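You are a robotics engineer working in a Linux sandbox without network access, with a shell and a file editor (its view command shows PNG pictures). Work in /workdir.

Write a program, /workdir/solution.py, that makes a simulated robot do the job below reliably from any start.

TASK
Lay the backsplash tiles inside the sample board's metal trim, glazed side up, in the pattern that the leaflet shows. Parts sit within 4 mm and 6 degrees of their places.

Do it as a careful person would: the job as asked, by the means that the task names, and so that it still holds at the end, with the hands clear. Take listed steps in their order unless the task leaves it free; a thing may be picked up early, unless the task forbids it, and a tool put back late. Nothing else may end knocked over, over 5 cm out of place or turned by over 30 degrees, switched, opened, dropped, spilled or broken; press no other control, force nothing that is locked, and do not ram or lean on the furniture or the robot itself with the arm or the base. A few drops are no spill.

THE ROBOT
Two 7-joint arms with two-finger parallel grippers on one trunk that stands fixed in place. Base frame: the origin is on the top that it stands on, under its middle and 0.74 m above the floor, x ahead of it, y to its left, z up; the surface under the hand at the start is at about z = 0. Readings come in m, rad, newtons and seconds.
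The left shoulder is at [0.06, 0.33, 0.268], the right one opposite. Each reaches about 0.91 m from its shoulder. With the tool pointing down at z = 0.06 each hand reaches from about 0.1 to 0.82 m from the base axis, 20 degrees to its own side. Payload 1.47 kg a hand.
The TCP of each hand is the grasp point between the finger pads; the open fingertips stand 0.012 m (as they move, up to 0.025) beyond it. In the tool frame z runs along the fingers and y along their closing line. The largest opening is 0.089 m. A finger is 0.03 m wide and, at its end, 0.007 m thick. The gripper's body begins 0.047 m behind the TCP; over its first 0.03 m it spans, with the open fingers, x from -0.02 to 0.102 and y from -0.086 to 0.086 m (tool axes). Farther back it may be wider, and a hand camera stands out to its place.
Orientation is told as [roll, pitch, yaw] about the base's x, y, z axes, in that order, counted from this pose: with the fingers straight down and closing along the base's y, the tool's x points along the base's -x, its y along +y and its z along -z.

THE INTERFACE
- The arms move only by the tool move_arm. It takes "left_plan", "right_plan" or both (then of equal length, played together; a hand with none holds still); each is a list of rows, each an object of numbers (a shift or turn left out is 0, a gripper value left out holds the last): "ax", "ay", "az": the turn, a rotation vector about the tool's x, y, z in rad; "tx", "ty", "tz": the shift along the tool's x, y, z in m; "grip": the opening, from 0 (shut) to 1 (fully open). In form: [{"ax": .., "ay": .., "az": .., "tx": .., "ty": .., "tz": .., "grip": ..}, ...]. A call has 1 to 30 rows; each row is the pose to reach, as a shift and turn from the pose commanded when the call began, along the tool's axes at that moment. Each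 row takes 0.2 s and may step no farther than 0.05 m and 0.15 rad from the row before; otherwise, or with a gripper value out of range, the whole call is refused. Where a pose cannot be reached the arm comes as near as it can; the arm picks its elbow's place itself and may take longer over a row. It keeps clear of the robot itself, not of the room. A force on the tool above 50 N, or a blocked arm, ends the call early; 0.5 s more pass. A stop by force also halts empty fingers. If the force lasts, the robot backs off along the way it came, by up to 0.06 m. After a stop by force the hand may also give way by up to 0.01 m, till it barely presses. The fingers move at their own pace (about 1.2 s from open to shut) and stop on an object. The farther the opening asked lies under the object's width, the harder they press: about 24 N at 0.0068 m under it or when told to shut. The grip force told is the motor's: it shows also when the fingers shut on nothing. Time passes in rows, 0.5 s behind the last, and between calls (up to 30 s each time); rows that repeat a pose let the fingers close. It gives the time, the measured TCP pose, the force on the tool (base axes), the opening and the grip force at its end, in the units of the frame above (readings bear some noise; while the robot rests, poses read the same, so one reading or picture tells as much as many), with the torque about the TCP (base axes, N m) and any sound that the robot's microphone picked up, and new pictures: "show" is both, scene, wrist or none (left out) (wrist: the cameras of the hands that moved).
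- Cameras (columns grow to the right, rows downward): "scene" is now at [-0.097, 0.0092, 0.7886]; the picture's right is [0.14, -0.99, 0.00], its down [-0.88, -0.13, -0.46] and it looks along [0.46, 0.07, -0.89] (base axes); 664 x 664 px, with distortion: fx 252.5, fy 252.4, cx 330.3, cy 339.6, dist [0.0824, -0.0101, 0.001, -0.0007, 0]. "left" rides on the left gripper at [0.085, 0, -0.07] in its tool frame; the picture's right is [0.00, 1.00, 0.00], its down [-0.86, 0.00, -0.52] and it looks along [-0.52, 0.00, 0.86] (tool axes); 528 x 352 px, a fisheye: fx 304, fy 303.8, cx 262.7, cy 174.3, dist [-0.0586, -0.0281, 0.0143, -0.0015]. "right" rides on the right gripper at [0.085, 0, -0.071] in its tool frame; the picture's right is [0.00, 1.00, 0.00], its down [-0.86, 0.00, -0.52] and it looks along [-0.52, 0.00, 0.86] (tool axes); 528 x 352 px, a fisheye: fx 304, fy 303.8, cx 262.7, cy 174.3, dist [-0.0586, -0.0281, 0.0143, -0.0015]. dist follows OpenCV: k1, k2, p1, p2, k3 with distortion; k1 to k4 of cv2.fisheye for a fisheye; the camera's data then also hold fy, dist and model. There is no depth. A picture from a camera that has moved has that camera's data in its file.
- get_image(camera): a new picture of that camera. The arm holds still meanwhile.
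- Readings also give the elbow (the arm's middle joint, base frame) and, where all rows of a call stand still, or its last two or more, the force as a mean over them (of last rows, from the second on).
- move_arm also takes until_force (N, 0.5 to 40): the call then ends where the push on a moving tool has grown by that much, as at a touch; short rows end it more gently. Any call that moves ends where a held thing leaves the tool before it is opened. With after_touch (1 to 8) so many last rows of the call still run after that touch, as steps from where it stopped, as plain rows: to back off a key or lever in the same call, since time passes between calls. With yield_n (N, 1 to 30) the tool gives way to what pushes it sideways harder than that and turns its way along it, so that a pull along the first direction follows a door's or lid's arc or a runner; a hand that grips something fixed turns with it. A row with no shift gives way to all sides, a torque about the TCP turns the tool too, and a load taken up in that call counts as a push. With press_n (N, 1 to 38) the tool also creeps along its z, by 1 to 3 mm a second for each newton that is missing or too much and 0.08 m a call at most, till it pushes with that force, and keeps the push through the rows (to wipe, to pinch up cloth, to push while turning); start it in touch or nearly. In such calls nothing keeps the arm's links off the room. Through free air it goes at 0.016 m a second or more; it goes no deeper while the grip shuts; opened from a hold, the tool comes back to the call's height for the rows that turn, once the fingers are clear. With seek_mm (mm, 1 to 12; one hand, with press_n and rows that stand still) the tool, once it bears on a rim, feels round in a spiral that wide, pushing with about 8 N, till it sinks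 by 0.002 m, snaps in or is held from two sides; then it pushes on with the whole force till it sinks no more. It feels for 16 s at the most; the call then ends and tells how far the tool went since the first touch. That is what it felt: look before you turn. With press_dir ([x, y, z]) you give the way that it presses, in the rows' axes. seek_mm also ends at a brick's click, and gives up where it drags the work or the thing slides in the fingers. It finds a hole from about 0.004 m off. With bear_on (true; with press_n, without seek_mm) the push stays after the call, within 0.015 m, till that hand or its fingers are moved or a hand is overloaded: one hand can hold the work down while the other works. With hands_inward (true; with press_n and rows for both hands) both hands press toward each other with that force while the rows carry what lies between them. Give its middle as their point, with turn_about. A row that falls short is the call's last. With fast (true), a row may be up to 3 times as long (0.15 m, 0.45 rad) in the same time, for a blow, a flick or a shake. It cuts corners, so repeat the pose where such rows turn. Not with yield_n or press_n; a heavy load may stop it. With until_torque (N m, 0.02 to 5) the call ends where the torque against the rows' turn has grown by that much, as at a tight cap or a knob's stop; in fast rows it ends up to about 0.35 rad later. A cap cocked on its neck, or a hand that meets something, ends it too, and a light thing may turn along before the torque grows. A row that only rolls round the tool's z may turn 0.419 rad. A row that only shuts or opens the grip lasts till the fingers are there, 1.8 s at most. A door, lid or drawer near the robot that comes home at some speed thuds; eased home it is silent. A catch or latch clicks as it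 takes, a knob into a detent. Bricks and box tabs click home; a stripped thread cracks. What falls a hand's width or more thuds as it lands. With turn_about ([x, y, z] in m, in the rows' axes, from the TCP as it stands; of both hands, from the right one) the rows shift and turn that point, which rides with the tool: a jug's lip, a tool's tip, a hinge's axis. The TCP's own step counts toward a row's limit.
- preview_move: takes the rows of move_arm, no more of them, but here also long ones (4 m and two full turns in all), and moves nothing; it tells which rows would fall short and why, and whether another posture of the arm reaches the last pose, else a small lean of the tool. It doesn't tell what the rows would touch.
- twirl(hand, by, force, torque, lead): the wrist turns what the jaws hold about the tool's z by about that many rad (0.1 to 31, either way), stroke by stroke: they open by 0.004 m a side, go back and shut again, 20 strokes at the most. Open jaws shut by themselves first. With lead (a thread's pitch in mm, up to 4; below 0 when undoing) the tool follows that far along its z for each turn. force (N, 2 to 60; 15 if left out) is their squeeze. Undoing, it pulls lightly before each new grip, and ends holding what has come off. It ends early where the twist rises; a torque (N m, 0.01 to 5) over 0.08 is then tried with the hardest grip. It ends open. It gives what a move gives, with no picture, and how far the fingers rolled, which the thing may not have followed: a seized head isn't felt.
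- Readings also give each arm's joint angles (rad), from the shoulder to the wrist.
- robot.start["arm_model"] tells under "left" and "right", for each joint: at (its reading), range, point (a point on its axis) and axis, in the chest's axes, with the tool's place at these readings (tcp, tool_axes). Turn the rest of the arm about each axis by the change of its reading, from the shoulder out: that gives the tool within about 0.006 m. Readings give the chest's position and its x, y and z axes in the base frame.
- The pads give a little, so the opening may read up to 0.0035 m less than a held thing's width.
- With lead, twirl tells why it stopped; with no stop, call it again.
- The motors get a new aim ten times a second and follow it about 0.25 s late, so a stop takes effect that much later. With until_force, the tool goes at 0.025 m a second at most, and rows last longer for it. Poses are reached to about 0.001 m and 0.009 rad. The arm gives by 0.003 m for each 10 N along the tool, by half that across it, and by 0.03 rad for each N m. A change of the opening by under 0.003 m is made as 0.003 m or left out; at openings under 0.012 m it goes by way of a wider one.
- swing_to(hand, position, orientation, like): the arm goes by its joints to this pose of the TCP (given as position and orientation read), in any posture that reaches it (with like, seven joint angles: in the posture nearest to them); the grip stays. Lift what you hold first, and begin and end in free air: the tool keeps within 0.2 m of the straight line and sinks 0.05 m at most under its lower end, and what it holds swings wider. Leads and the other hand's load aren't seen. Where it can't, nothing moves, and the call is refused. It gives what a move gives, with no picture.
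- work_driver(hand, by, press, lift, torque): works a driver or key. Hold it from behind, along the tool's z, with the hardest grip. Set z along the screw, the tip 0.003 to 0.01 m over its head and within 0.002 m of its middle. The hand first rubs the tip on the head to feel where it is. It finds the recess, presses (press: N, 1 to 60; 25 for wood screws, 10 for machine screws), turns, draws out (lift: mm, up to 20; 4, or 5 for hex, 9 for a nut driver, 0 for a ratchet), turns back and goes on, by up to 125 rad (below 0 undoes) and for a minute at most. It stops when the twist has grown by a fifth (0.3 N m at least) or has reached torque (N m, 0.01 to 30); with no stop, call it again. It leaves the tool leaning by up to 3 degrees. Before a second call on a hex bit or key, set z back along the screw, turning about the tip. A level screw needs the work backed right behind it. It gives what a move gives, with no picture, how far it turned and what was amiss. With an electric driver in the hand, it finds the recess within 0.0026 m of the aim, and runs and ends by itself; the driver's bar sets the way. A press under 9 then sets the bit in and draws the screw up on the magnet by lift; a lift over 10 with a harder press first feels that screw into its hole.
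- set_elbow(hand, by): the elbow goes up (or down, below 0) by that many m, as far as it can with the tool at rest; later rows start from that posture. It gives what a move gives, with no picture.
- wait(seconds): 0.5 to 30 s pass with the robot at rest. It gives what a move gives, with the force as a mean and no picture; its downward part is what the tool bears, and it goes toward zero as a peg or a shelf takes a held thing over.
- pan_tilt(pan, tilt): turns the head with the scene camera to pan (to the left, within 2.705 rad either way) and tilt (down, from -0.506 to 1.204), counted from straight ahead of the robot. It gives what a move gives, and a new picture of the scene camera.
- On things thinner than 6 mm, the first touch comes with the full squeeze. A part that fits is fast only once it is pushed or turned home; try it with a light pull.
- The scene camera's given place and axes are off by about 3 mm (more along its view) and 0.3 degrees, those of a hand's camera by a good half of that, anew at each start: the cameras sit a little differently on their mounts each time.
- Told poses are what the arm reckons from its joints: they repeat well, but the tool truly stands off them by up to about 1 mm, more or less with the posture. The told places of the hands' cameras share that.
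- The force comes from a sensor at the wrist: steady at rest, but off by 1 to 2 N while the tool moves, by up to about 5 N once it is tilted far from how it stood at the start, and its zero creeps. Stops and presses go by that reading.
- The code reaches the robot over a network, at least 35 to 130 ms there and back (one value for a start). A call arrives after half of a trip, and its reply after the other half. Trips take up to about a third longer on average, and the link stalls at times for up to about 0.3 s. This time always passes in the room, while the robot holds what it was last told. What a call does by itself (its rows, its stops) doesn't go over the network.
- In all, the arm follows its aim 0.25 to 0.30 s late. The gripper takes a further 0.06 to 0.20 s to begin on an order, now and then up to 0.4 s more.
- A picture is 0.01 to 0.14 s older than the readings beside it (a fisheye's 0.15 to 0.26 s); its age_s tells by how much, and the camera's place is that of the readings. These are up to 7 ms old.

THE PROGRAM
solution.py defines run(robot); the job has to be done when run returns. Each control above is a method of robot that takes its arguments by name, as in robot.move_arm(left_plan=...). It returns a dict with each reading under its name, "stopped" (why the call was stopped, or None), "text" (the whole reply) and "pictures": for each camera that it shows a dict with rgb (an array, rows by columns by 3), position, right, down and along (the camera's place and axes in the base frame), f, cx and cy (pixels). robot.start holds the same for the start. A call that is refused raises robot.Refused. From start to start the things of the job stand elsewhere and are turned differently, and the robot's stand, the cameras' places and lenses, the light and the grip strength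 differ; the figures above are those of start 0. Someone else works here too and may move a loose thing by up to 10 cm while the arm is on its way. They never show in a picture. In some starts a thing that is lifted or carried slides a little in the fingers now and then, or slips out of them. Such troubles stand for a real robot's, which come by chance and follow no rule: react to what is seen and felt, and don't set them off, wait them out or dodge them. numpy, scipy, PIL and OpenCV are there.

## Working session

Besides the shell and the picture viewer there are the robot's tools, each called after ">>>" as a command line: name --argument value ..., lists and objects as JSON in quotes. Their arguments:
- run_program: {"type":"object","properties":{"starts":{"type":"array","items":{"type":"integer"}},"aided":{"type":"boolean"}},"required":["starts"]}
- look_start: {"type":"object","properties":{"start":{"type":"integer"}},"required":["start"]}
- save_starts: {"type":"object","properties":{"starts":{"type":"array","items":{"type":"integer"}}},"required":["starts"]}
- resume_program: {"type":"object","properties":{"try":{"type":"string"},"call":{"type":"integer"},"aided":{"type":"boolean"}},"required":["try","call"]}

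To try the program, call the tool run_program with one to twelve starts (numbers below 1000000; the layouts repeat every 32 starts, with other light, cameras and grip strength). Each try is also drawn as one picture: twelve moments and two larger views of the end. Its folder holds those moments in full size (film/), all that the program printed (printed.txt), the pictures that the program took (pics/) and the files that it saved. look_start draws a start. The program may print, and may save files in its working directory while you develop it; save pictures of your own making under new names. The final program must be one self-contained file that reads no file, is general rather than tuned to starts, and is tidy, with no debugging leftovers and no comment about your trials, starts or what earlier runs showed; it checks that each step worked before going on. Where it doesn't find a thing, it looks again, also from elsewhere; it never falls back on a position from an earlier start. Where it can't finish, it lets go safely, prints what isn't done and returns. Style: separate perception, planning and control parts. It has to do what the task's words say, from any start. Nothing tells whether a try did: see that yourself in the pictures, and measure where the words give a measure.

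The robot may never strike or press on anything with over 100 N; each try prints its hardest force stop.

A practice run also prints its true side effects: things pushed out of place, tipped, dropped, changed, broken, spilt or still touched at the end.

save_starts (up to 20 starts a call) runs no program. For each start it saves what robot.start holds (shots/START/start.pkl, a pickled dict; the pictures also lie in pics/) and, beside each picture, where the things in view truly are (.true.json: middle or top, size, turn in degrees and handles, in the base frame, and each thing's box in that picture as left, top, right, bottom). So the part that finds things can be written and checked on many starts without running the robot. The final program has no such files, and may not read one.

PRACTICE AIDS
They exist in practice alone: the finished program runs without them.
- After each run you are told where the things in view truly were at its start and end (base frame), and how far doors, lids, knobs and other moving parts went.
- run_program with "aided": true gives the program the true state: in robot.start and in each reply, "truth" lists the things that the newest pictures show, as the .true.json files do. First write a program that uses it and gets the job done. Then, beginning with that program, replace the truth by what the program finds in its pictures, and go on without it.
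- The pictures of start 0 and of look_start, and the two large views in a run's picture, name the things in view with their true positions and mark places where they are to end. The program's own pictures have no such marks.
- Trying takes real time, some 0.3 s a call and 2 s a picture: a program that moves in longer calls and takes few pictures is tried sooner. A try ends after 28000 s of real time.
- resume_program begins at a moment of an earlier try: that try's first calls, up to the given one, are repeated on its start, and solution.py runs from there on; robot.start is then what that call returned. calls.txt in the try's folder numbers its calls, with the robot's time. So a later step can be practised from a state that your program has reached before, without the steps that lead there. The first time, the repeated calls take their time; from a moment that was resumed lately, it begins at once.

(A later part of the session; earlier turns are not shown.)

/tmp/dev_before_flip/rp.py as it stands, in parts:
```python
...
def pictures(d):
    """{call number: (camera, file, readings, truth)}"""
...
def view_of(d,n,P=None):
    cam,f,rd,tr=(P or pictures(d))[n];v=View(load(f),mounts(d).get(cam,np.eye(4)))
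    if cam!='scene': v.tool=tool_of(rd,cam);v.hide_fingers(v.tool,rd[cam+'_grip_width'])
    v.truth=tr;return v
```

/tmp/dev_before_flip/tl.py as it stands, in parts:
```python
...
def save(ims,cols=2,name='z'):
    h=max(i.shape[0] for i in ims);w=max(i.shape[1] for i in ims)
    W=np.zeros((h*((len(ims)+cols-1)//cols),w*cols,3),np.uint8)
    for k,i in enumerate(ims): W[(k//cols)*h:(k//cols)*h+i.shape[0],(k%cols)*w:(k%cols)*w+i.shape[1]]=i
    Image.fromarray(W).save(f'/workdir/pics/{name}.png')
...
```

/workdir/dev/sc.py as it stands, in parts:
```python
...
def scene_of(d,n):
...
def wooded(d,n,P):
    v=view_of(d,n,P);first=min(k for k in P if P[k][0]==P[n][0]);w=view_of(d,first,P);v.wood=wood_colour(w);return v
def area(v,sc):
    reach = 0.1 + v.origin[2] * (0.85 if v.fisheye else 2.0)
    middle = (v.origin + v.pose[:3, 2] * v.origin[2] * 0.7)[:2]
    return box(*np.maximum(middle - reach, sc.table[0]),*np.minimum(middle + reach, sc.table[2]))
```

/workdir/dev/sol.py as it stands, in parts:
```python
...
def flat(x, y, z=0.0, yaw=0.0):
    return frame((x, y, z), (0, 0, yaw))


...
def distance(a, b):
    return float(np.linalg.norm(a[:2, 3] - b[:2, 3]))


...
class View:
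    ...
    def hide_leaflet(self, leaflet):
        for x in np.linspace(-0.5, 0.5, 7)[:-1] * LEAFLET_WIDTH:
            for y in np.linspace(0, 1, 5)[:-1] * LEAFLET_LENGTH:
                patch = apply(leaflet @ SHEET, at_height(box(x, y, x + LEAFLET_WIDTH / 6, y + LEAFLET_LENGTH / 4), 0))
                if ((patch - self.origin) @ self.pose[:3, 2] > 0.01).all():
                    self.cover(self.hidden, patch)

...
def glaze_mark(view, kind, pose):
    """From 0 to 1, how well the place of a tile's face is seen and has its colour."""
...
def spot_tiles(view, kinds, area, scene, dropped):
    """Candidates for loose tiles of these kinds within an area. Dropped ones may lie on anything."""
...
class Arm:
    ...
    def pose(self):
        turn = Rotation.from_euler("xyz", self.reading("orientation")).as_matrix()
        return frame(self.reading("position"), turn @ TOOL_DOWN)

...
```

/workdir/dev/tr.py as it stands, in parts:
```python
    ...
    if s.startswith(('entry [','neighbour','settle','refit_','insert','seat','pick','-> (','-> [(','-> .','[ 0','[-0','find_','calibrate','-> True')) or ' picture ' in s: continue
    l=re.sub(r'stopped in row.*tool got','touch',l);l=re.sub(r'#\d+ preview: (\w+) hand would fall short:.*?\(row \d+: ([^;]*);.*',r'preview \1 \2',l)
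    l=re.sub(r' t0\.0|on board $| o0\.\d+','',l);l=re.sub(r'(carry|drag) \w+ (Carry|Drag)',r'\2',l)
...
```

>>> run_program --starts '[0,4,12,14]'

```text
start 0: the program ran to its end; ended at 378 s after 181 calls; force stops 0; side effects: none; picture: runs/017_start0/film.png
truly, at the start (base frame, m): tile sample board middle [0.276, 0.047, 0.015], turned 178.0 degrees; angled tile middle [0.375, -0.184, 0.006], turned -20.0 degrees; angled tile middle [0.535, 0.438, 0.006], turned -91.0 degrees; liner tile middle [0.264, -0.367, 0.006], turned -92.0 degrees; mini subway tile middle [0.232, 0.308, 0.006], turned -126.0 degrees; mini subway tile middle [0.243, -0.222, 0.006], turned -87.0 degrees; flower tile middle [0.516, 0.342, 0.006], turned -92.0 degrees; mini subway tile middle [0.408, 0.296, 0.006], turned 129.0 degrees; mini subway tile middle [0.481, -0.161, 0.006], turned 26.0 degrees; liner tile middle [0.439, 0.557, 0.006], turned -136.0 degrees; angled tile middle [0.444, -0.333, 0.006], turned -36.0 degrees; angled tile middle [0.17, 0.431, 0.006], turned -72.0 degrees; leaflet middle [0.667, 0.072, 0.133], turned -90.0 degrees
truly, at the end (base frame, m): tile sample board middle [0.276, 0.047, 0.015], turned 178.0 degrees; angled tile middle [0.375, -0.184, 0.006], turned -20.0 degrees; angled tile middle [0.535, 0.438, 0.006], turned -91.0 degrees; liner tile middle [0.264, -0.367, 0.006], turned -92.0 degrees; mini subway tile middle [0.232, 0.308, 0.006], turned -126.0 degrees; mini subway tile middle [0.243, -0.222, 0.006], turned -87.0 degrees; flower tile middle [0.51, 0.035, 0.006], turned -92.0 degrees; mini subway tile middle [0.408, 0.296, 0.006], turned 129.0 degrees; mini subway tile middle [0.481, -0.161, 0.006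], turned 26.0 degrees; liner tile middle [0.301, -0.098, 0.006], turned -91.0 degrees; angled tile middle [0.51, 0.155, 0.006], turned 9.0 degrees; angled tile middle [0.17, 0.431, 0.006], turned -72.0 degrees
edge: (300.0 -115.0 24.0 | 88.51 t0.0) ['liner on edge(300.2 -115.1 24.0 | 88.64 t0.0)q0.88']
liner recovered: True 143.8
flower spoilt: ['flower face down(148.7 -113.1 12.0 | 87.87 t0.0)q0.84'] 201.3
flower recovered: True 257.9
yellow spoilt: ['yellow face down(331.4 215.7 12.0 | -80.83 t0.0)q0.90'] 320.0
yellow recovered: True 372.4
All tiles are laid.
{'carry': 0, 'drag': 0, 'turn_over': 4, 'topple': 1, 'set_down': 4, 'lose': 4, 'review': 0, 'check_board': 0, 'feels_laid': 0} blocked 0 stops 2

start 4: the program ran to its end; ended at 154 s after 86 calls; force stops 0; side effects: none; picture: runs/017_start4/film.png
truly, at the start (base frame, m): tile sample board middle [0.352, -0.064, 0.015], turned 172.0 degrees; angled tile middle [0.313, -0.257, 0.006], turned -89.0 degrees; angled tile middle [0.502, 0.476, 0.006], turned -159.0 degrees; liner tile middle [0.407, -0.465, 0.006], turned 48.0 degrees; mini subway tile middle [0.363, 0.276, 0.006], turned -121.0 degrees; mini subway tile middle [0.227, -0.339, 0.006], turned 67.0 degrees; flower tile middle [0.501, 0.115, 0.006], turned 112.0 degrees; mini subway tile middle [0.594, 0.293, 0.006], turned 136.0 degrees; mini subway tile middle [0.473, -0.239, 0.006], turned -98.0 degrees; liner tile middle [0.185, 0.253, 0.006], turned 57.0 degrees; angled tile middle [0.485, -0.326, 0.006], turned 94.0 degrees; angled tile middle [0.342, 0.135, 0.006], turned 143.0 degrees; leaflet middle [0.669, -0.043, 0.133], turned -93.0 degrees
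truly, at the end (base frame, m): tile sample board middle [0.352, -0.064, 0.015], turned 172.0 degrees; angled tile middle [0.313, -0.257, 0.006], turned -89.0 degrees; angled tile middle [0.502, 0.476, 0.006], turned -159.0 degrees; liner tile middle [0.271, 0.15, 0.012], turned 138.0 degrees; mini subway tile middle [0.363, 0.276, 0.006], turned -121.0 degrees; mini subway tile middle [0.227, -0.339, 0.006], turned 67.0 degrees; flower tile middle [0.501, 0.115, 0.006], turned 112.0 degrees; mini subway tile middle [0.594, 0.293, 0.006], turned 136.0 degrees; mini subway tile middle [0.473, -0.239, 0.006], turned -98.0 degrees; liner tile middle [0.185, 0.253, 0.006], turned 57.0 degrees; angled tile middle [0.485, -0.326, 0.006], turned 94.0 degrees; angled tile middle [0.342, 0.135, 0.006], turned 143.0 degrees
edge: (270.0 150.0 24.0 | 138.32 t0.0) ['liner on edge(269.8 151.8 24.0 | -41.55 t0.0)q0.64']
Traceback (most recent call last):
  File "solution.py", line 2229, in run
    try: _run(robot)
         ~~~~^^^^^^^
  File "solution.py", line 2147, in run
    job.do()
    ~~~~~~^^
  File "solution.py", line 2296, in _do
    _recover(self,'liner' if g=='edge' else g)
    ~~~~~~~~^^^^^^^^^^^^^^^^^^^^^^^^^^^^^^^^^^
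  File "solution.py", line 2248, in _recover
    step=self.first_feasible(rightings(self.scene,self.chains,odd[0]))
  File "solution.py", line 2101, in first_feasible
    for step in steps:
                ^^^^^
  File "solution.py", line 1408, in rightings
    yield from cheapest(topplings(scene, chains, tile, tile), 6)
                        ~~~~~~~~~^^^^^^^^^^^^^^^^^^^^^^^^^^^
  File "solution.py", line 1312, in topplings
    room = min(gap_between(fallen, solid.outline) for solid in solids if solid.top > tile.top - 0.02)
ValueError: min() iterable argument is empty

{'carry': 0, 'drag': 0, 'turn_over': 0, 'topple': 2, 'set_down': 0, 'lose': 3, 'review': 0, 'check_board': 0, 'feels_laid': 0} blocked 0 stops 2

start 12: the program ran to its end; ended at 236 s after 124 calls; force stops 0; side effects: none; picture: runs/017_start12/film.png
truly, at the start (base frame, m): tile sample board middle [0.213, 0.013, 0.015], turned -95.0 degrees; angled tile middle [0.216, -0.233, 0.006], turned -67.0 degrees; angled tile middle [0.51, 0.294, 0.006], turned -88.0 degrees; liner tile middle [0.341, -0.458, 0.006], turned -96.0 degrees; mini subway tile middle [0.353, 0.263, 0.006], turned -84.0 degrees; mini subway tile middle [0.37, -0.332, 0.006], turned -100.0 degrees; flower tile middle [0.419, -0.036, 0.006], turned -164.0 degrees; mini subway tile middle [0.439, 0.097, 0.006], turned 157.0 degrees; mini subway tile middle [0.401, -0.152, 0.006], turned -17.0 degrees; liner tile middle [0.348, 0.363, 0.006], turned 75.0 degrees; angled tile middle [0.604, -0.357, 0.006], turned 50.0 degrees; angled tile middle [0.202, 0.311, 0.006], turned -114.0 degrees; leaflet middle [0.66, -0.024, 0.133], turned -90.0 degrees
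truly, at the end (base frame, m): tile sample board middle [0.213, 0.013, 0.015], turned -95.0 degrees; angled tile middle [0.216, -0.233, 0.006], turned -67.0 degrees; angled tile middle [0.513, -0.026, 0.016], turned 166.0 degrees; liner tile middle [0.341, -0.458, 0.006], turned -96.0 degrees; mini subway tile middle [0.353, 0.263, 0.006], turned -84.0 degrees; mini subway tile middle [0.37, -0.332, 0.006], turned -100.0 degrees; flower tile middle [0.418, -0.035, 0.006], turned -161.0 degrees; mini subway tile middle [0.439, 0.097, 0.006], turned 157.0 degrees; mini subway tile middle [0.401, -0.152, 0.006], turned -17.0 degrees; liner tile middle [0.48, -0.116, 0.012], turned -83.0 degrees; angled tile middle [0.604, -0.357, 0.006], turned 50.0 degrees; angled tile middle [0.202, 0.311, 0.006], turned -114.0 degrees
edge: (480.0 -117.5 24.0 | 165.24 t0.0) ['liner on edge(260.3 137.2 49.1 | -96.35 t1.8)q0.71']
no step
liner recovered: False 142.1
flower spoilt: ['liner on edge(629.6 208.8 24.0 | 91.78 t0.0)q0.53'] 165.3
no step
flower recovered: False 165.3
yellow spoilt: ['liner on edge(629.6 208.8 24.0 | 91.78 t0.0)q0.53'] 235.1
no step
yellow recovered: False 235.1
All tiles are laid.
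{'carry': 0, 'drag': 0, 'turn_over': 2, 'topple': 1, 'set_down': 1, 'lose': 4, 'review': 0, 'check_board': 0, 'feels_laid': 0} blocked 0 stops 3

start 14: the program ran to its end; ended at 399 s after 182 calls; force stops 0; side effects: none; picture: runs/017_start14/film.png
truly, at the start (base frame, m): tile sample board middle [0.205, 0.019, 0.015], turned -87.0 degrees; angled tile middle [0.178, -0.265, 0.006], turned -95.0 degrees; angled tile middle [0.496, 0.334, 0.006], turned -122.0 degrees; liner tile middle [0.286, -0.415, 0.006], turned -179.0 degrees; mini subway tile middle [0.447, 0.204, 0.006], turned -112.0 degrees; mini subway tile middle [0.416, -0.157, 0.006], turned 82.0 degrees; flower tile middle [0.409, 0.028, 0.006], turned -128.0 degrees; mini subway tile middle [0.272, 0.523, 0.006], turned -112.0 degrees; mini subway tile middle [0.396, -0.247, 0.006], turned 110.0 degrees; liner tile middle [0.334, 0.428, 0.006], turned -106.0 degrees; angled tile middle [0.386, -0.392, 0.006], turned 52.0 degrees; angled tile middle [0.182, 0.378, 0.006], turned 132.0 degrees; leaflet middle [0.629, -0.02, 0.133], turned -90.0 degrees
truly, at the end (base frame, m): tile sample board middle [0.205, 0.019, 0.015], turned -87.0 degrees; angled tile middle [0.178, -0.265, 0.006], turned -95.0 degrees; angled tile middle [0.48, 0.078, 0.006], turned -167.0 degrees; liner tile middle [0.286, -0.415, 0.006], turned -179.0 degrees; mini subway tile middle [0.447, 0.204, 0.006], turned -112.0 degrees; mini subway tile middle [0.416, -0.157, 0.006], turned 82.0 degrees; flower tile middle [0.391, 0.079, 0.006], turned 96.0 degrees; mini subway tile middle [0.272, 0.523, 0.006], turned -112.0 degrees; mini subway tile middle [0.396, -0.247, 0.006],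 turned 110.0 degrees; liner tile middle [0.425, -0.026, 0.006], turned 74.0 degrees; angled tile middle [0.386, -0.392, 0.006], turned 52.0 degrees; angled tile middle [0.182, 0.378, 0.006], turned 132.0 degrees
edge: (420.0 -42.5 24.0 | 73.78 t0.0) ['liner on edge(420.1 -43.0 24.0 | 73.86 t0.0)q0.85']
liner recovered: True 136.5
flower spoilt: ['flower face down(391.1 78.9 12.0 | 6.23 t0.0)q0.82'] 201.8
flower recovered: True 262.1
yellow spoilt: ['yellow face down(479.2 78.8 12.0 | -167.44 t0.0)q0.77'] 330.8
yellow recovered: True 392.9
All tiles are laid.
{'carry': 0, 'drag': 0, 'turn_over': 4, 'topple': 1, 'set_down': 4, 'lose': 4, 'review': 0, 'check_board': 0, 'feels_laid': 0} blocked 0 stops 3
```

```bash
cd /workdir && mkdir -p keep/r17 && for s in 0 4 12 14; do cp -r runs/017_start$s keep/r17/$s; done; for s in 4 12; do echo == $s; grep -v "set_elbow\|^ *-> \.$\|settle" keep/r17/$s/trace.txt | sed -n '/edge grip/,$p' | sed 's/stopped in row.*tool got/touch/' | cut -c1-210; done
```

```text
== 4
edge grip 0.0118
#63 picture left t 119.7
#66 picture scene t 123.6
#67 picture left t 123.6
#68 picture right t 123.6
lose liner on edge(407.2 -464.5 12.0 | 48.32 t0.0)q0.98 [0.27  0.15  0.024]
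 search liner [0.27  0.15  0.024]
  peek [0.27  0.15  0.024] 0.2
   #71 picture left t 126.9
  choose_tiles  -> [liner on edge(269.8 151.8 24.0 | -41.55 t0.0)q0.64]
 -> True
topple left Toppling left liner on edge(269.8 151.8 24.0 | -41.55 t0.0)q0.64 from(253.3 166.4 41.4 | 48.45 t0.0) to(275.8 146.5 41.4 | 48.45 t0.0)
 #75 stop: touch [0.2652, 0.156, 0.0422] F [-1.6, 0.1, 5.0] T [-0.04, 0.0, -0.01] w 0.0 []
 refute liner on edge(269.8 151.8 24.0 | -41.55 t0.0)q0.64
  lose liner on edge(269.8 151.8 24.0 | -41.55 t0.0)q0.64 [0.2698 0.1518 0.024 ]
   search liner [0.2698 0.1518 0.024 ]
    peek [0.2698 0.1518 0.024 ] 0.2
     #79 picture left t 141.0
    choose_tiles  -> [liner on edge(269.5 151.8 24.0 | -41.52 t0.0)q0.46]
   -> True
topple left Toppling left liner on edge(269.5 151.8 24.0 | -41.52 t0.0)q0.46 from(253.1 166.4 41.4 | 48.48 t0.0) to(275.5 146.5 41.4 | 48.48 t0.0)
 #82 stop: touch [0.2629, 0.1565, 0.0418] F [0.2, 0.7, 2.3] T [0.0, 0.03, 0.0] w 0.0 []
 refute liner on edge(269.5 151.8 24.0 | -41.52 t0.0)q0.46
  lose liner on edge(269.5 151.8 24.0 | -41.52 t0.0)q0.46 [0.2695 0.1518 0.024 ]
   search liner [0.2695 0.1518 0.024 ]
    peek [0.2695 0.1518 0.024 ] 0.2
     #86 picture left t 153.5
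    choose_tiles  -> [liner on edge(217.8 -38.2 48.2 | -10.16 t4.8)q0.46]
   -> True
== 12
edge grip 0.0121
#56 stop: touch [0.4884, -0.0836, 0.0408] F [0.1, 0.4, -0.3] T [-0.02, 0.02, -0.01] w 0.0121 []
#59 picture right t 112.9
#62 picture scene t 118.3
#63 picture left t 118.3
#64 picture right t 118.3
lose liner on edge(347.5 362.8 12.0 | 75.24 t0.0)q0.94 [ 0.48   -0.1175  0.024 ]
 search liner [ 0.48   -0.1175  0.024 ]
  peek [ 0.48   -0.1175  0.024 ] 0.2
   #67 picture right t 122.2
  choose_tiles  -> [liner on edge(260.3 137.2 49.1 | -96.35 t1.8)q0.71]
 -> True
topple left Toppling left liner on edge(260.3 137.2 49.1 | -96.35 t1.8)q0.71 from(263.0 159.0 66.4 | -6.35 t0.0) to(259.7 129.2 66.6 | -6.35 t0.0)
 refute liner on edge(260.3 137.2 49.1 | -96.35 t1.8)q0.71
  lose liner on edge(260.3 137.2 49.1 | -96.35 t1.8)q0.71 [0.2603 0.1372 0.0491]
   search liner [0.2603 0.1372 0.0491]
    peek [0.2603 0.1372 0.0491] 0.2
     #76 picture left t 137.9
    choose_tiles  -> []
    #78 picture scene t 142.1
    #79 picture left t 142.1
    #80 picture right t 142.1
    choose_tiles  -> [liner on edge(629.6 208.8 24.0 | 91.78 t0.0)q0.53]
   -> True
turn_over right Turnover right flower#(417.5 -35.9 12.0 | 15.03 t0.0)q0.84 hold(0.0 18.0 15.1 | 90.00 t0.0)
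 pick right flower#(417.5 -35.9 12.0 | 15.03 t0.0)q0.84 [(0.0 18.0 15.1 | 90.00 t0.0), 0.063, 0.0]
  #83 picture right t 154.7
  update flower# (417.5 -35.9 12.0 | 15.03 t0.0) -> flower#(419.2 -36.8 12.0 | 16.21 t0.0)q0.90 on board 
  update white (401.7 -152.7 12.0 | 162.61 t0.0) -> white(401.1 -153.3 12.0 | 162.47 t0.0)q0.68 on board 
 -> (-17.4 0.0 14.5 | 90.00 t0.0)
 #86 stop: stopped in row 4 (right hand): the held thing left the tool; the commanded pose is now the measured one [0.4139, -0.0199, 0.0409] F [0.0, 0.7, -0.6] T [-0.09, 0.01, -0.02] w 0.0384 []
 put_away right flower#(419.2 -36.8 12.0 | 16.21 t0.0)q0.84 (-17.4 0.0 14.5 | 90.00 t0.0)
  lose flower#(419.2 -36.8 12.0 | 16.21 t0.0)q0.84 [ 0.4189 -0.0366  0.0264]
   search flower [ 0.4189 -0.0366  0.0264]
    peek [ 0.4189 -0.0366  0.0264] 0.2
     #90 picture right t 165.3
    choose_tiles  -> [flower(417.2 -36.9 12.0 | 19.16 t0.0)q0.85]
   -> True
turn_over left Turnover left yellow#(509.9 296.4 12.0 | -88.76 t0.0)q0.90 hold(0.0 -6.5 15.1 | 90.00 t0.0)
 pick left yellow#(509.9 296.4 12.0 | -88.76 t0.0)q0.90 [(0.0 -6.5 15.1 | 90.00 t0.0), 0.063, 0.0]
  #95 picture left t 175.8
  update yellow# (509.9 296.4 12.0 | -88.76 t0.0) -> yellow#(509.2 293.9 12.0 | -88.37 t0.0)q0.79 on board 
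 -> (5.9 -0.0 15.0 | 90.00 t0.0)
 take_over right left yellow#(509.2 293.9 12.0 | -88.37 t0.0)q0.90 (5.9 -0.0 15.0 | 90.00 t0.0)
 -> True
 put_away right yellow(509.2 293.9 12.0 | -88.37 t0.0)q0.90 (43.2 0.6 15.8 | 90.01 t0.1)
  set_down right yellow(509.2 293.9 12.0 | -88.37 t0.0)q0.90 (43.2 0.6 15.8 | 90.01 t0.1) (510.0 -27.5 12.0 | 1.63 t0.0)
   #113 stop: touch [0.5108, -0.071, 0.0515] F [-0.5, -0.1, 0.4] T [-0.04, -0.02, 0.02] w 0.0488 []
   #116 picture right t 225.4
   lose yellow(510.3 -27.8 12.0 | 1.58 t0.0)q0.90 [ 0.5103 -0.0278  0.012 ]
    search yellow [ 0.5103 -0.0278  0.012 ]
     peek [ 0.5103 -0.0278  0.012 ] 0.2
      #119 picture right t 228.4
     choose_tiles  -> []
     #122 picture scene t 235.1
     #123 picture left t 235.1
     #124 picture right t 235.1
     choose_tiles  -> [yellow(525.6 -44.3 12.0 | -170.13 t0.0)q0.54]
    -> True
```

```bash
cd /workdir/dev && python3 - <<'E'
from sc import *
ims=[]
for s,ns in ((4,(63,71,79)),(12,(59,67,119))):
    d=f'../keep/r17/{s}';P=pictures(d)
    for n in ns: ims.append(view_of(d,n,P).rgb.astype(np.uint8))
save([ims[i] for i in (0,3,1,4,2,5)],2)
E
```

```text
(no output)
```

View /workdir/pics/z.png

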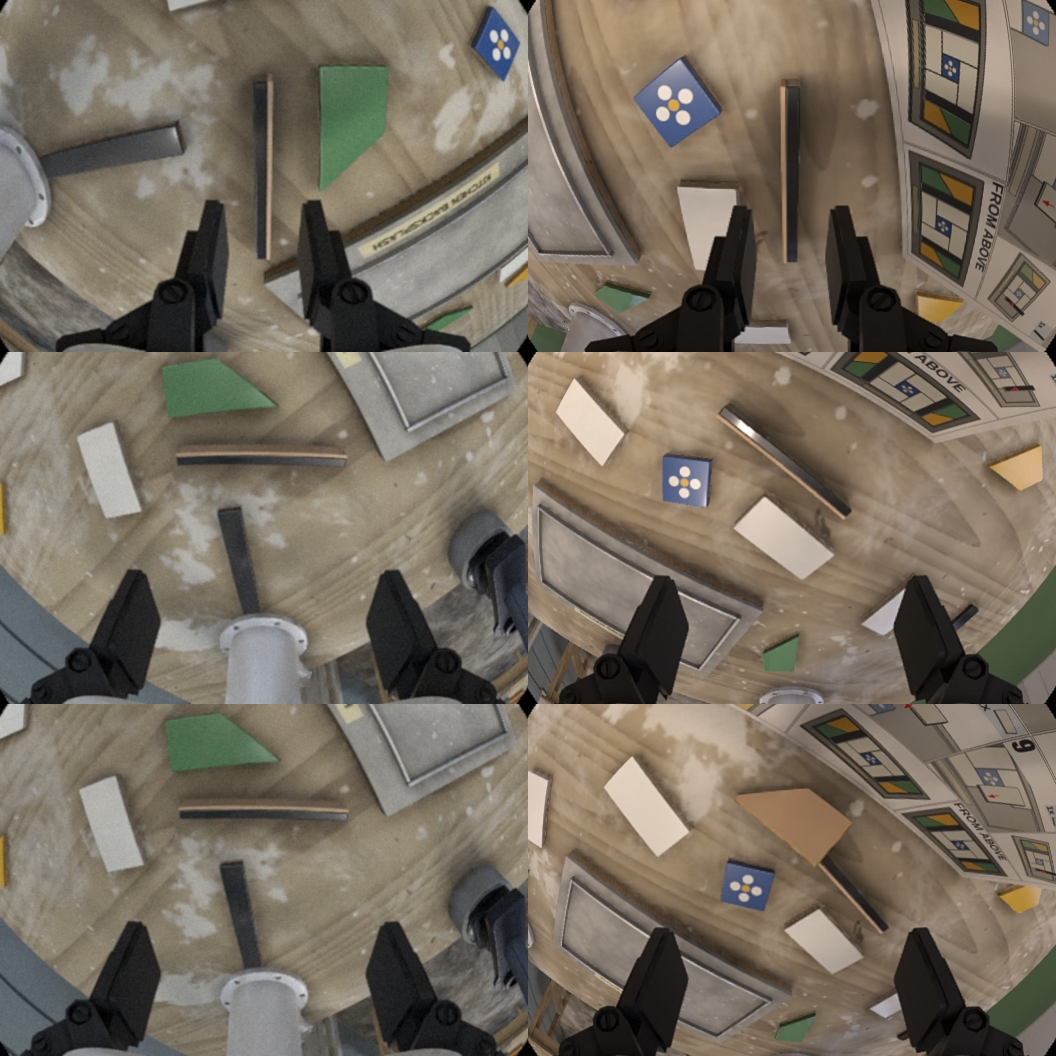

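```bash
cd /workdir/dev && cat > t20.py <<'E'
from sc import *
import sol
J=sol.judge_tile;last={}
def jt(v,k,fit):
    t=J(v,k,fit);t.info=(fit.support.reshape(-1,4)[:2].round(2).tolist(),round(glaze_mark(v,k,fit.pose),2));return t
sol.judge_tile=jt
cases=[('r17/4',(63,66,71,79,86),(.270,.151)),('r17/12',(59,62,67,76,78,80),(.48,-.116)),('r16/0',(119,122,129,134),(.12,-.0847)),('r16/2',(111,114,121,125),(.149,-.0067)),('r17/14',None,(.42,-.043)),('r17/0',None,(.3,-.115))]
for d,ns,xy in cases:
    d='../keep/'+d;P=pictures(d)
    ns=ns or [int(l.split()[0][1:]) for l in open(d+'/trace.txt').read().split('edge grip')[1].split('Toppling')[0].splitlines() if ' picture ' in l]
    sc=scene_of(d,ns[0]);sc.loose=[t for t in sc.loose if t.glaze!='liner']
    for n in ns:
        v=wooded(d,n,P);v.hide_leaflet(sc.leaflet)
        c=spot_tiles(v,['liner on edge'],area(v,sc),sc,True);c.sort(key=lambda t:-t.quality)
        good=[t for t in c if distance(t.pose,flat(*xy))<0.02];bad=[t for t in c if t not in good]
        print(d[8:],n,P[n][0],'TRUE',[(round(t.quality,2),t.info) for t in good[:1]],'FALSE',[(round(t.quality,2),(t.pose[:3,3]*1000).round().tolist()) for t in bad[:2] if t.quality>.25])
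E
python3 t20.py
```

```text
r17/4 63 left TRUE [(0.37, ([[0.43, 0.46, 0.21, 0.98], [0.28, nan, nan, nan]], 1.0))] FALSE [(0.32, [202.0, 266.0, 24.0]), (0.27, [385.0, 31.0, 44.0])]
r17/4 66 scene TRUE [(0.82, ([[0.86, 0.77, 0.46, 1.0], [nan, 0.38, 0.86, nan]], 1.0))] FALSE [(0.35, [177.0, 258.0, 24.0]), (0.29, [176.0, -21.0, 24.0])]
r17/4 71 left TRUE [(0.64, ([[0.88, 0.75, 0.52, 0.91], [nan, nan, nan, 0.05]], 1.0))] FALSE [(0.42, [192.0, 255.0, 24.0]), (0.38, [218.0, -37.0, 49.0])]
r17/4 79 left TRUE [(0.66, ([[0.9, 0.74, 0.54, 0.91], [nan, nan, nan, 0.07]], 1.0))] FALSE [(0.39, [218.0, -36.0, 48.0]), (0.38, [196.0, 252.0, 24.0])]
r17/4 86 left TRUE [(0.64, ([[0.91, 0.73, 0.52, 0.9], [nan, nan, nan, 0.12]], 1.0))] FALSE [(0.46, [218.0, -38.0, 48.0]), (0.4, [192.0, 255.0, 24.0])]
r17/12 59 right TRUE [(0.51, ([[0.85, 0.95, 0.29, 0.81], [0.18, nan, nan, nan]], 1.0))] FALSE [(0.37, [322.0, -6.0, 44.0]), (0.3, [315.0, -71.0, 44.0])]
r17/12 62 scene TRUE [] FALSE [(0.4, [343.0, -439.0, 24.0]), (0.26, [110.0, 30.0, 24.0])]
r17/12 67 right TRUE [(0.23, ([[0.81, 0.78, 0.02, 0.1], [nan, nan, nan, 0.19]], 1.0))] FALSE [(0.71, [260.0, 138.0, 49.0]), (0.45, [324.0, 65.0, 44.0])]
r17/12 76 left TRUE [] FALSE [(0.32, [154.0, -44.0, 44.0]), (0.29, [156.0, 38.0, 44.0])]
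r17/12 78 scene TRUE [] FALSE [(0.63, [341.0, -456.0, 24.0]), (0.25, [109.0, 19.0, 24.0])]
r17/12 80 right TRUE [] FALSE [(0.52, [-38.0, -51.0, 24.0]), (0.38, [475.0, -137.0, 24.0])]
r16/0 119 right TRUE [(0.34, ([[0.79, 0.96, 0.03, 0.83], [0.3, nan, nan, nan]], 1.0))] FALSE [(0.37, [142.0, 21.0, 49.0]), (0.33, [202.0, 91.0, 48.0])]
r16/0 122 scene TRUE [(0.79, ([[0.72, 0.92, 0.18, 0.98], [nan, 0.81, 0.86, nan]], 1.0))] FALSE [(0.74, [408.0, 45.0, 49.0]), (0.35, [-67.0, -329.0, 24.0])]
r16/0 129 right TRUE [(0.88, ([[0.94, 0.89, 0.92, 0.86], [nan, 0.05, nan, nan]], 1.0))] FALSE []
r16/0 134 right TRUE [(0.89, ([[0.98, 0.88, 0.97, 0.85], [nan, 0.1, nan, nan]], 1.0))] FALSE []
r16/2 111 left TRUE [(0.79, ([[0.73, 0.83, 0.88, 0.95], [0.08, nan, nan, nan]], 1.0))] FALSE [(0.47, [304.0, -23.0, 49.0]), (0.25, [208.0, 46.0, 34.0])]
r16/2 114 scene TRUE [(0.81, ([[0.74, 0.51, 0.89, 0.96], [nan, 0.91, nan, nan]], 1.0))] FALSE [(0.37, [458.0, 557.0, 24.0]), (0.3, [759.0, 402.0, 24.0])]
r16/2 121 left TRUE [(0.76, ([[0.96, 0.67, 0.79, 0.94], [nan, nan, nan, 0.83]], 1.0))] FALSE [(0.37, [382.0, 22.0, 44.0])]
r16/2 125 left TRUE [(0.76, ([[0.97, 0.67, 0.82, 0.93], [nan, nan, 0.34, 0.13]], 1.0))] FALSE [(0.33, [386.0, 149.0, 44.0]), (0.3, [209.0, 8.0, 24.0])]
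r17/14 56 right TRUE [(0.78, ([[0.71, 0.97, 0.85, 0.81], [0.73, nan, nan, nan]], 1.0))] FALSE [(0.35, [388.0, -34.0, 35.0])]
r17/14 59 scene TRUE [] FALSE [(0.6, [286.0, -406.0, 24.0]), (0.41, [97.0, -40.0, 24.0])]
r17/14 60 left TRUE [] FALSE [(0.52, [186.0, 204.0, 24.0]), (0.4, [232.0, 204.0, 24.0])]
r17/14 61 right TRUE [] FALSE [(0.35, [415.0, -72.0, 24.0])]
r17/14 64 right TRUE [(0.85, ([[0.9, 0.98, 0.8, 0.96], [nan, 0.04, nan, nan]], 1.0))] FALSE [(0.41, [303.0, 89.0, 44.0]), (0.34, [161.0, 100.0, 44.0])]
r17/0 59 right TRUE [(0.36, ([[0.75, 0.96, 0.08, 0.76], [0.13, nan, nan, nan]], 1.0))] FALSE [(0.34, [318.0, 92.0, 44.0]), (0.27, [270.0, 94.0, 44.0])]
r17/0 62 scene TRUE [(0.84, ([[0.78, 0.94, 0.29, 0.98], [nan, 0.85, 0.87, nan]], 1.0))] FALSE [(0.74, [408.0, 45.0, 49.0]), (0.35, [-67.0, -329.0, 24.0])]
r17/0 63 left TRUE [] FALSE [(0.68, [425.0, 79.0, 53.0]), (0.38, [356.0, 143.0, 44.0])]
r17/0 64 right TRUE [(0.68, ([[0.96, 0.98, nan, 0.42], [0.94, nan, nan, 0.85]], 0.96))] FALSE [(0.53, [270.0, -383.0, 24.0]), (0.44, [300.0, -138.0, 24.0])]
r17/0 67 right TRUE [(0.88, ([[0.88, 0.89, 0.94, 0.87], [nan, 0.05, nan, nan]], 1.0))] FALSE [(0.4, [150.0, 42.0, 48.0]), (0.31, [206.0, 103.0, 48.0])]
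```

```bash
cd /workdir; ls; wc -l dev/p*.py; cat dev/build.sh
```

```text
dev
keep
pics
runs
shots
solution.py
start0
   306 dev/p1_model.py
   306 dev/p2a_core.py
   249 dev/p2b_find.py
    77 dev/p2c_close.py
   182 dev/p3a_paths.py
   365 dev/p3b_steps.py
   131 dev/p4a_arm.py
   540 dev/p4b_job.py
  2156 total
#!/bin/bash
# build.sh: sol.py only; build.sh dev: solution.py with the dev log; build.sh go: final solution.py
cd /workdir/dev; cat p[0-9]*.py > sol.py
[ "$1" = "go" ] && cp sol.py ../solution.py
[ "$1" = "dev" ] && cat sol.py x_log.py $2 > ../solution.py
python3 -m pyflakes sol.py 2>/dev/null; python3 -c "import sol"
```

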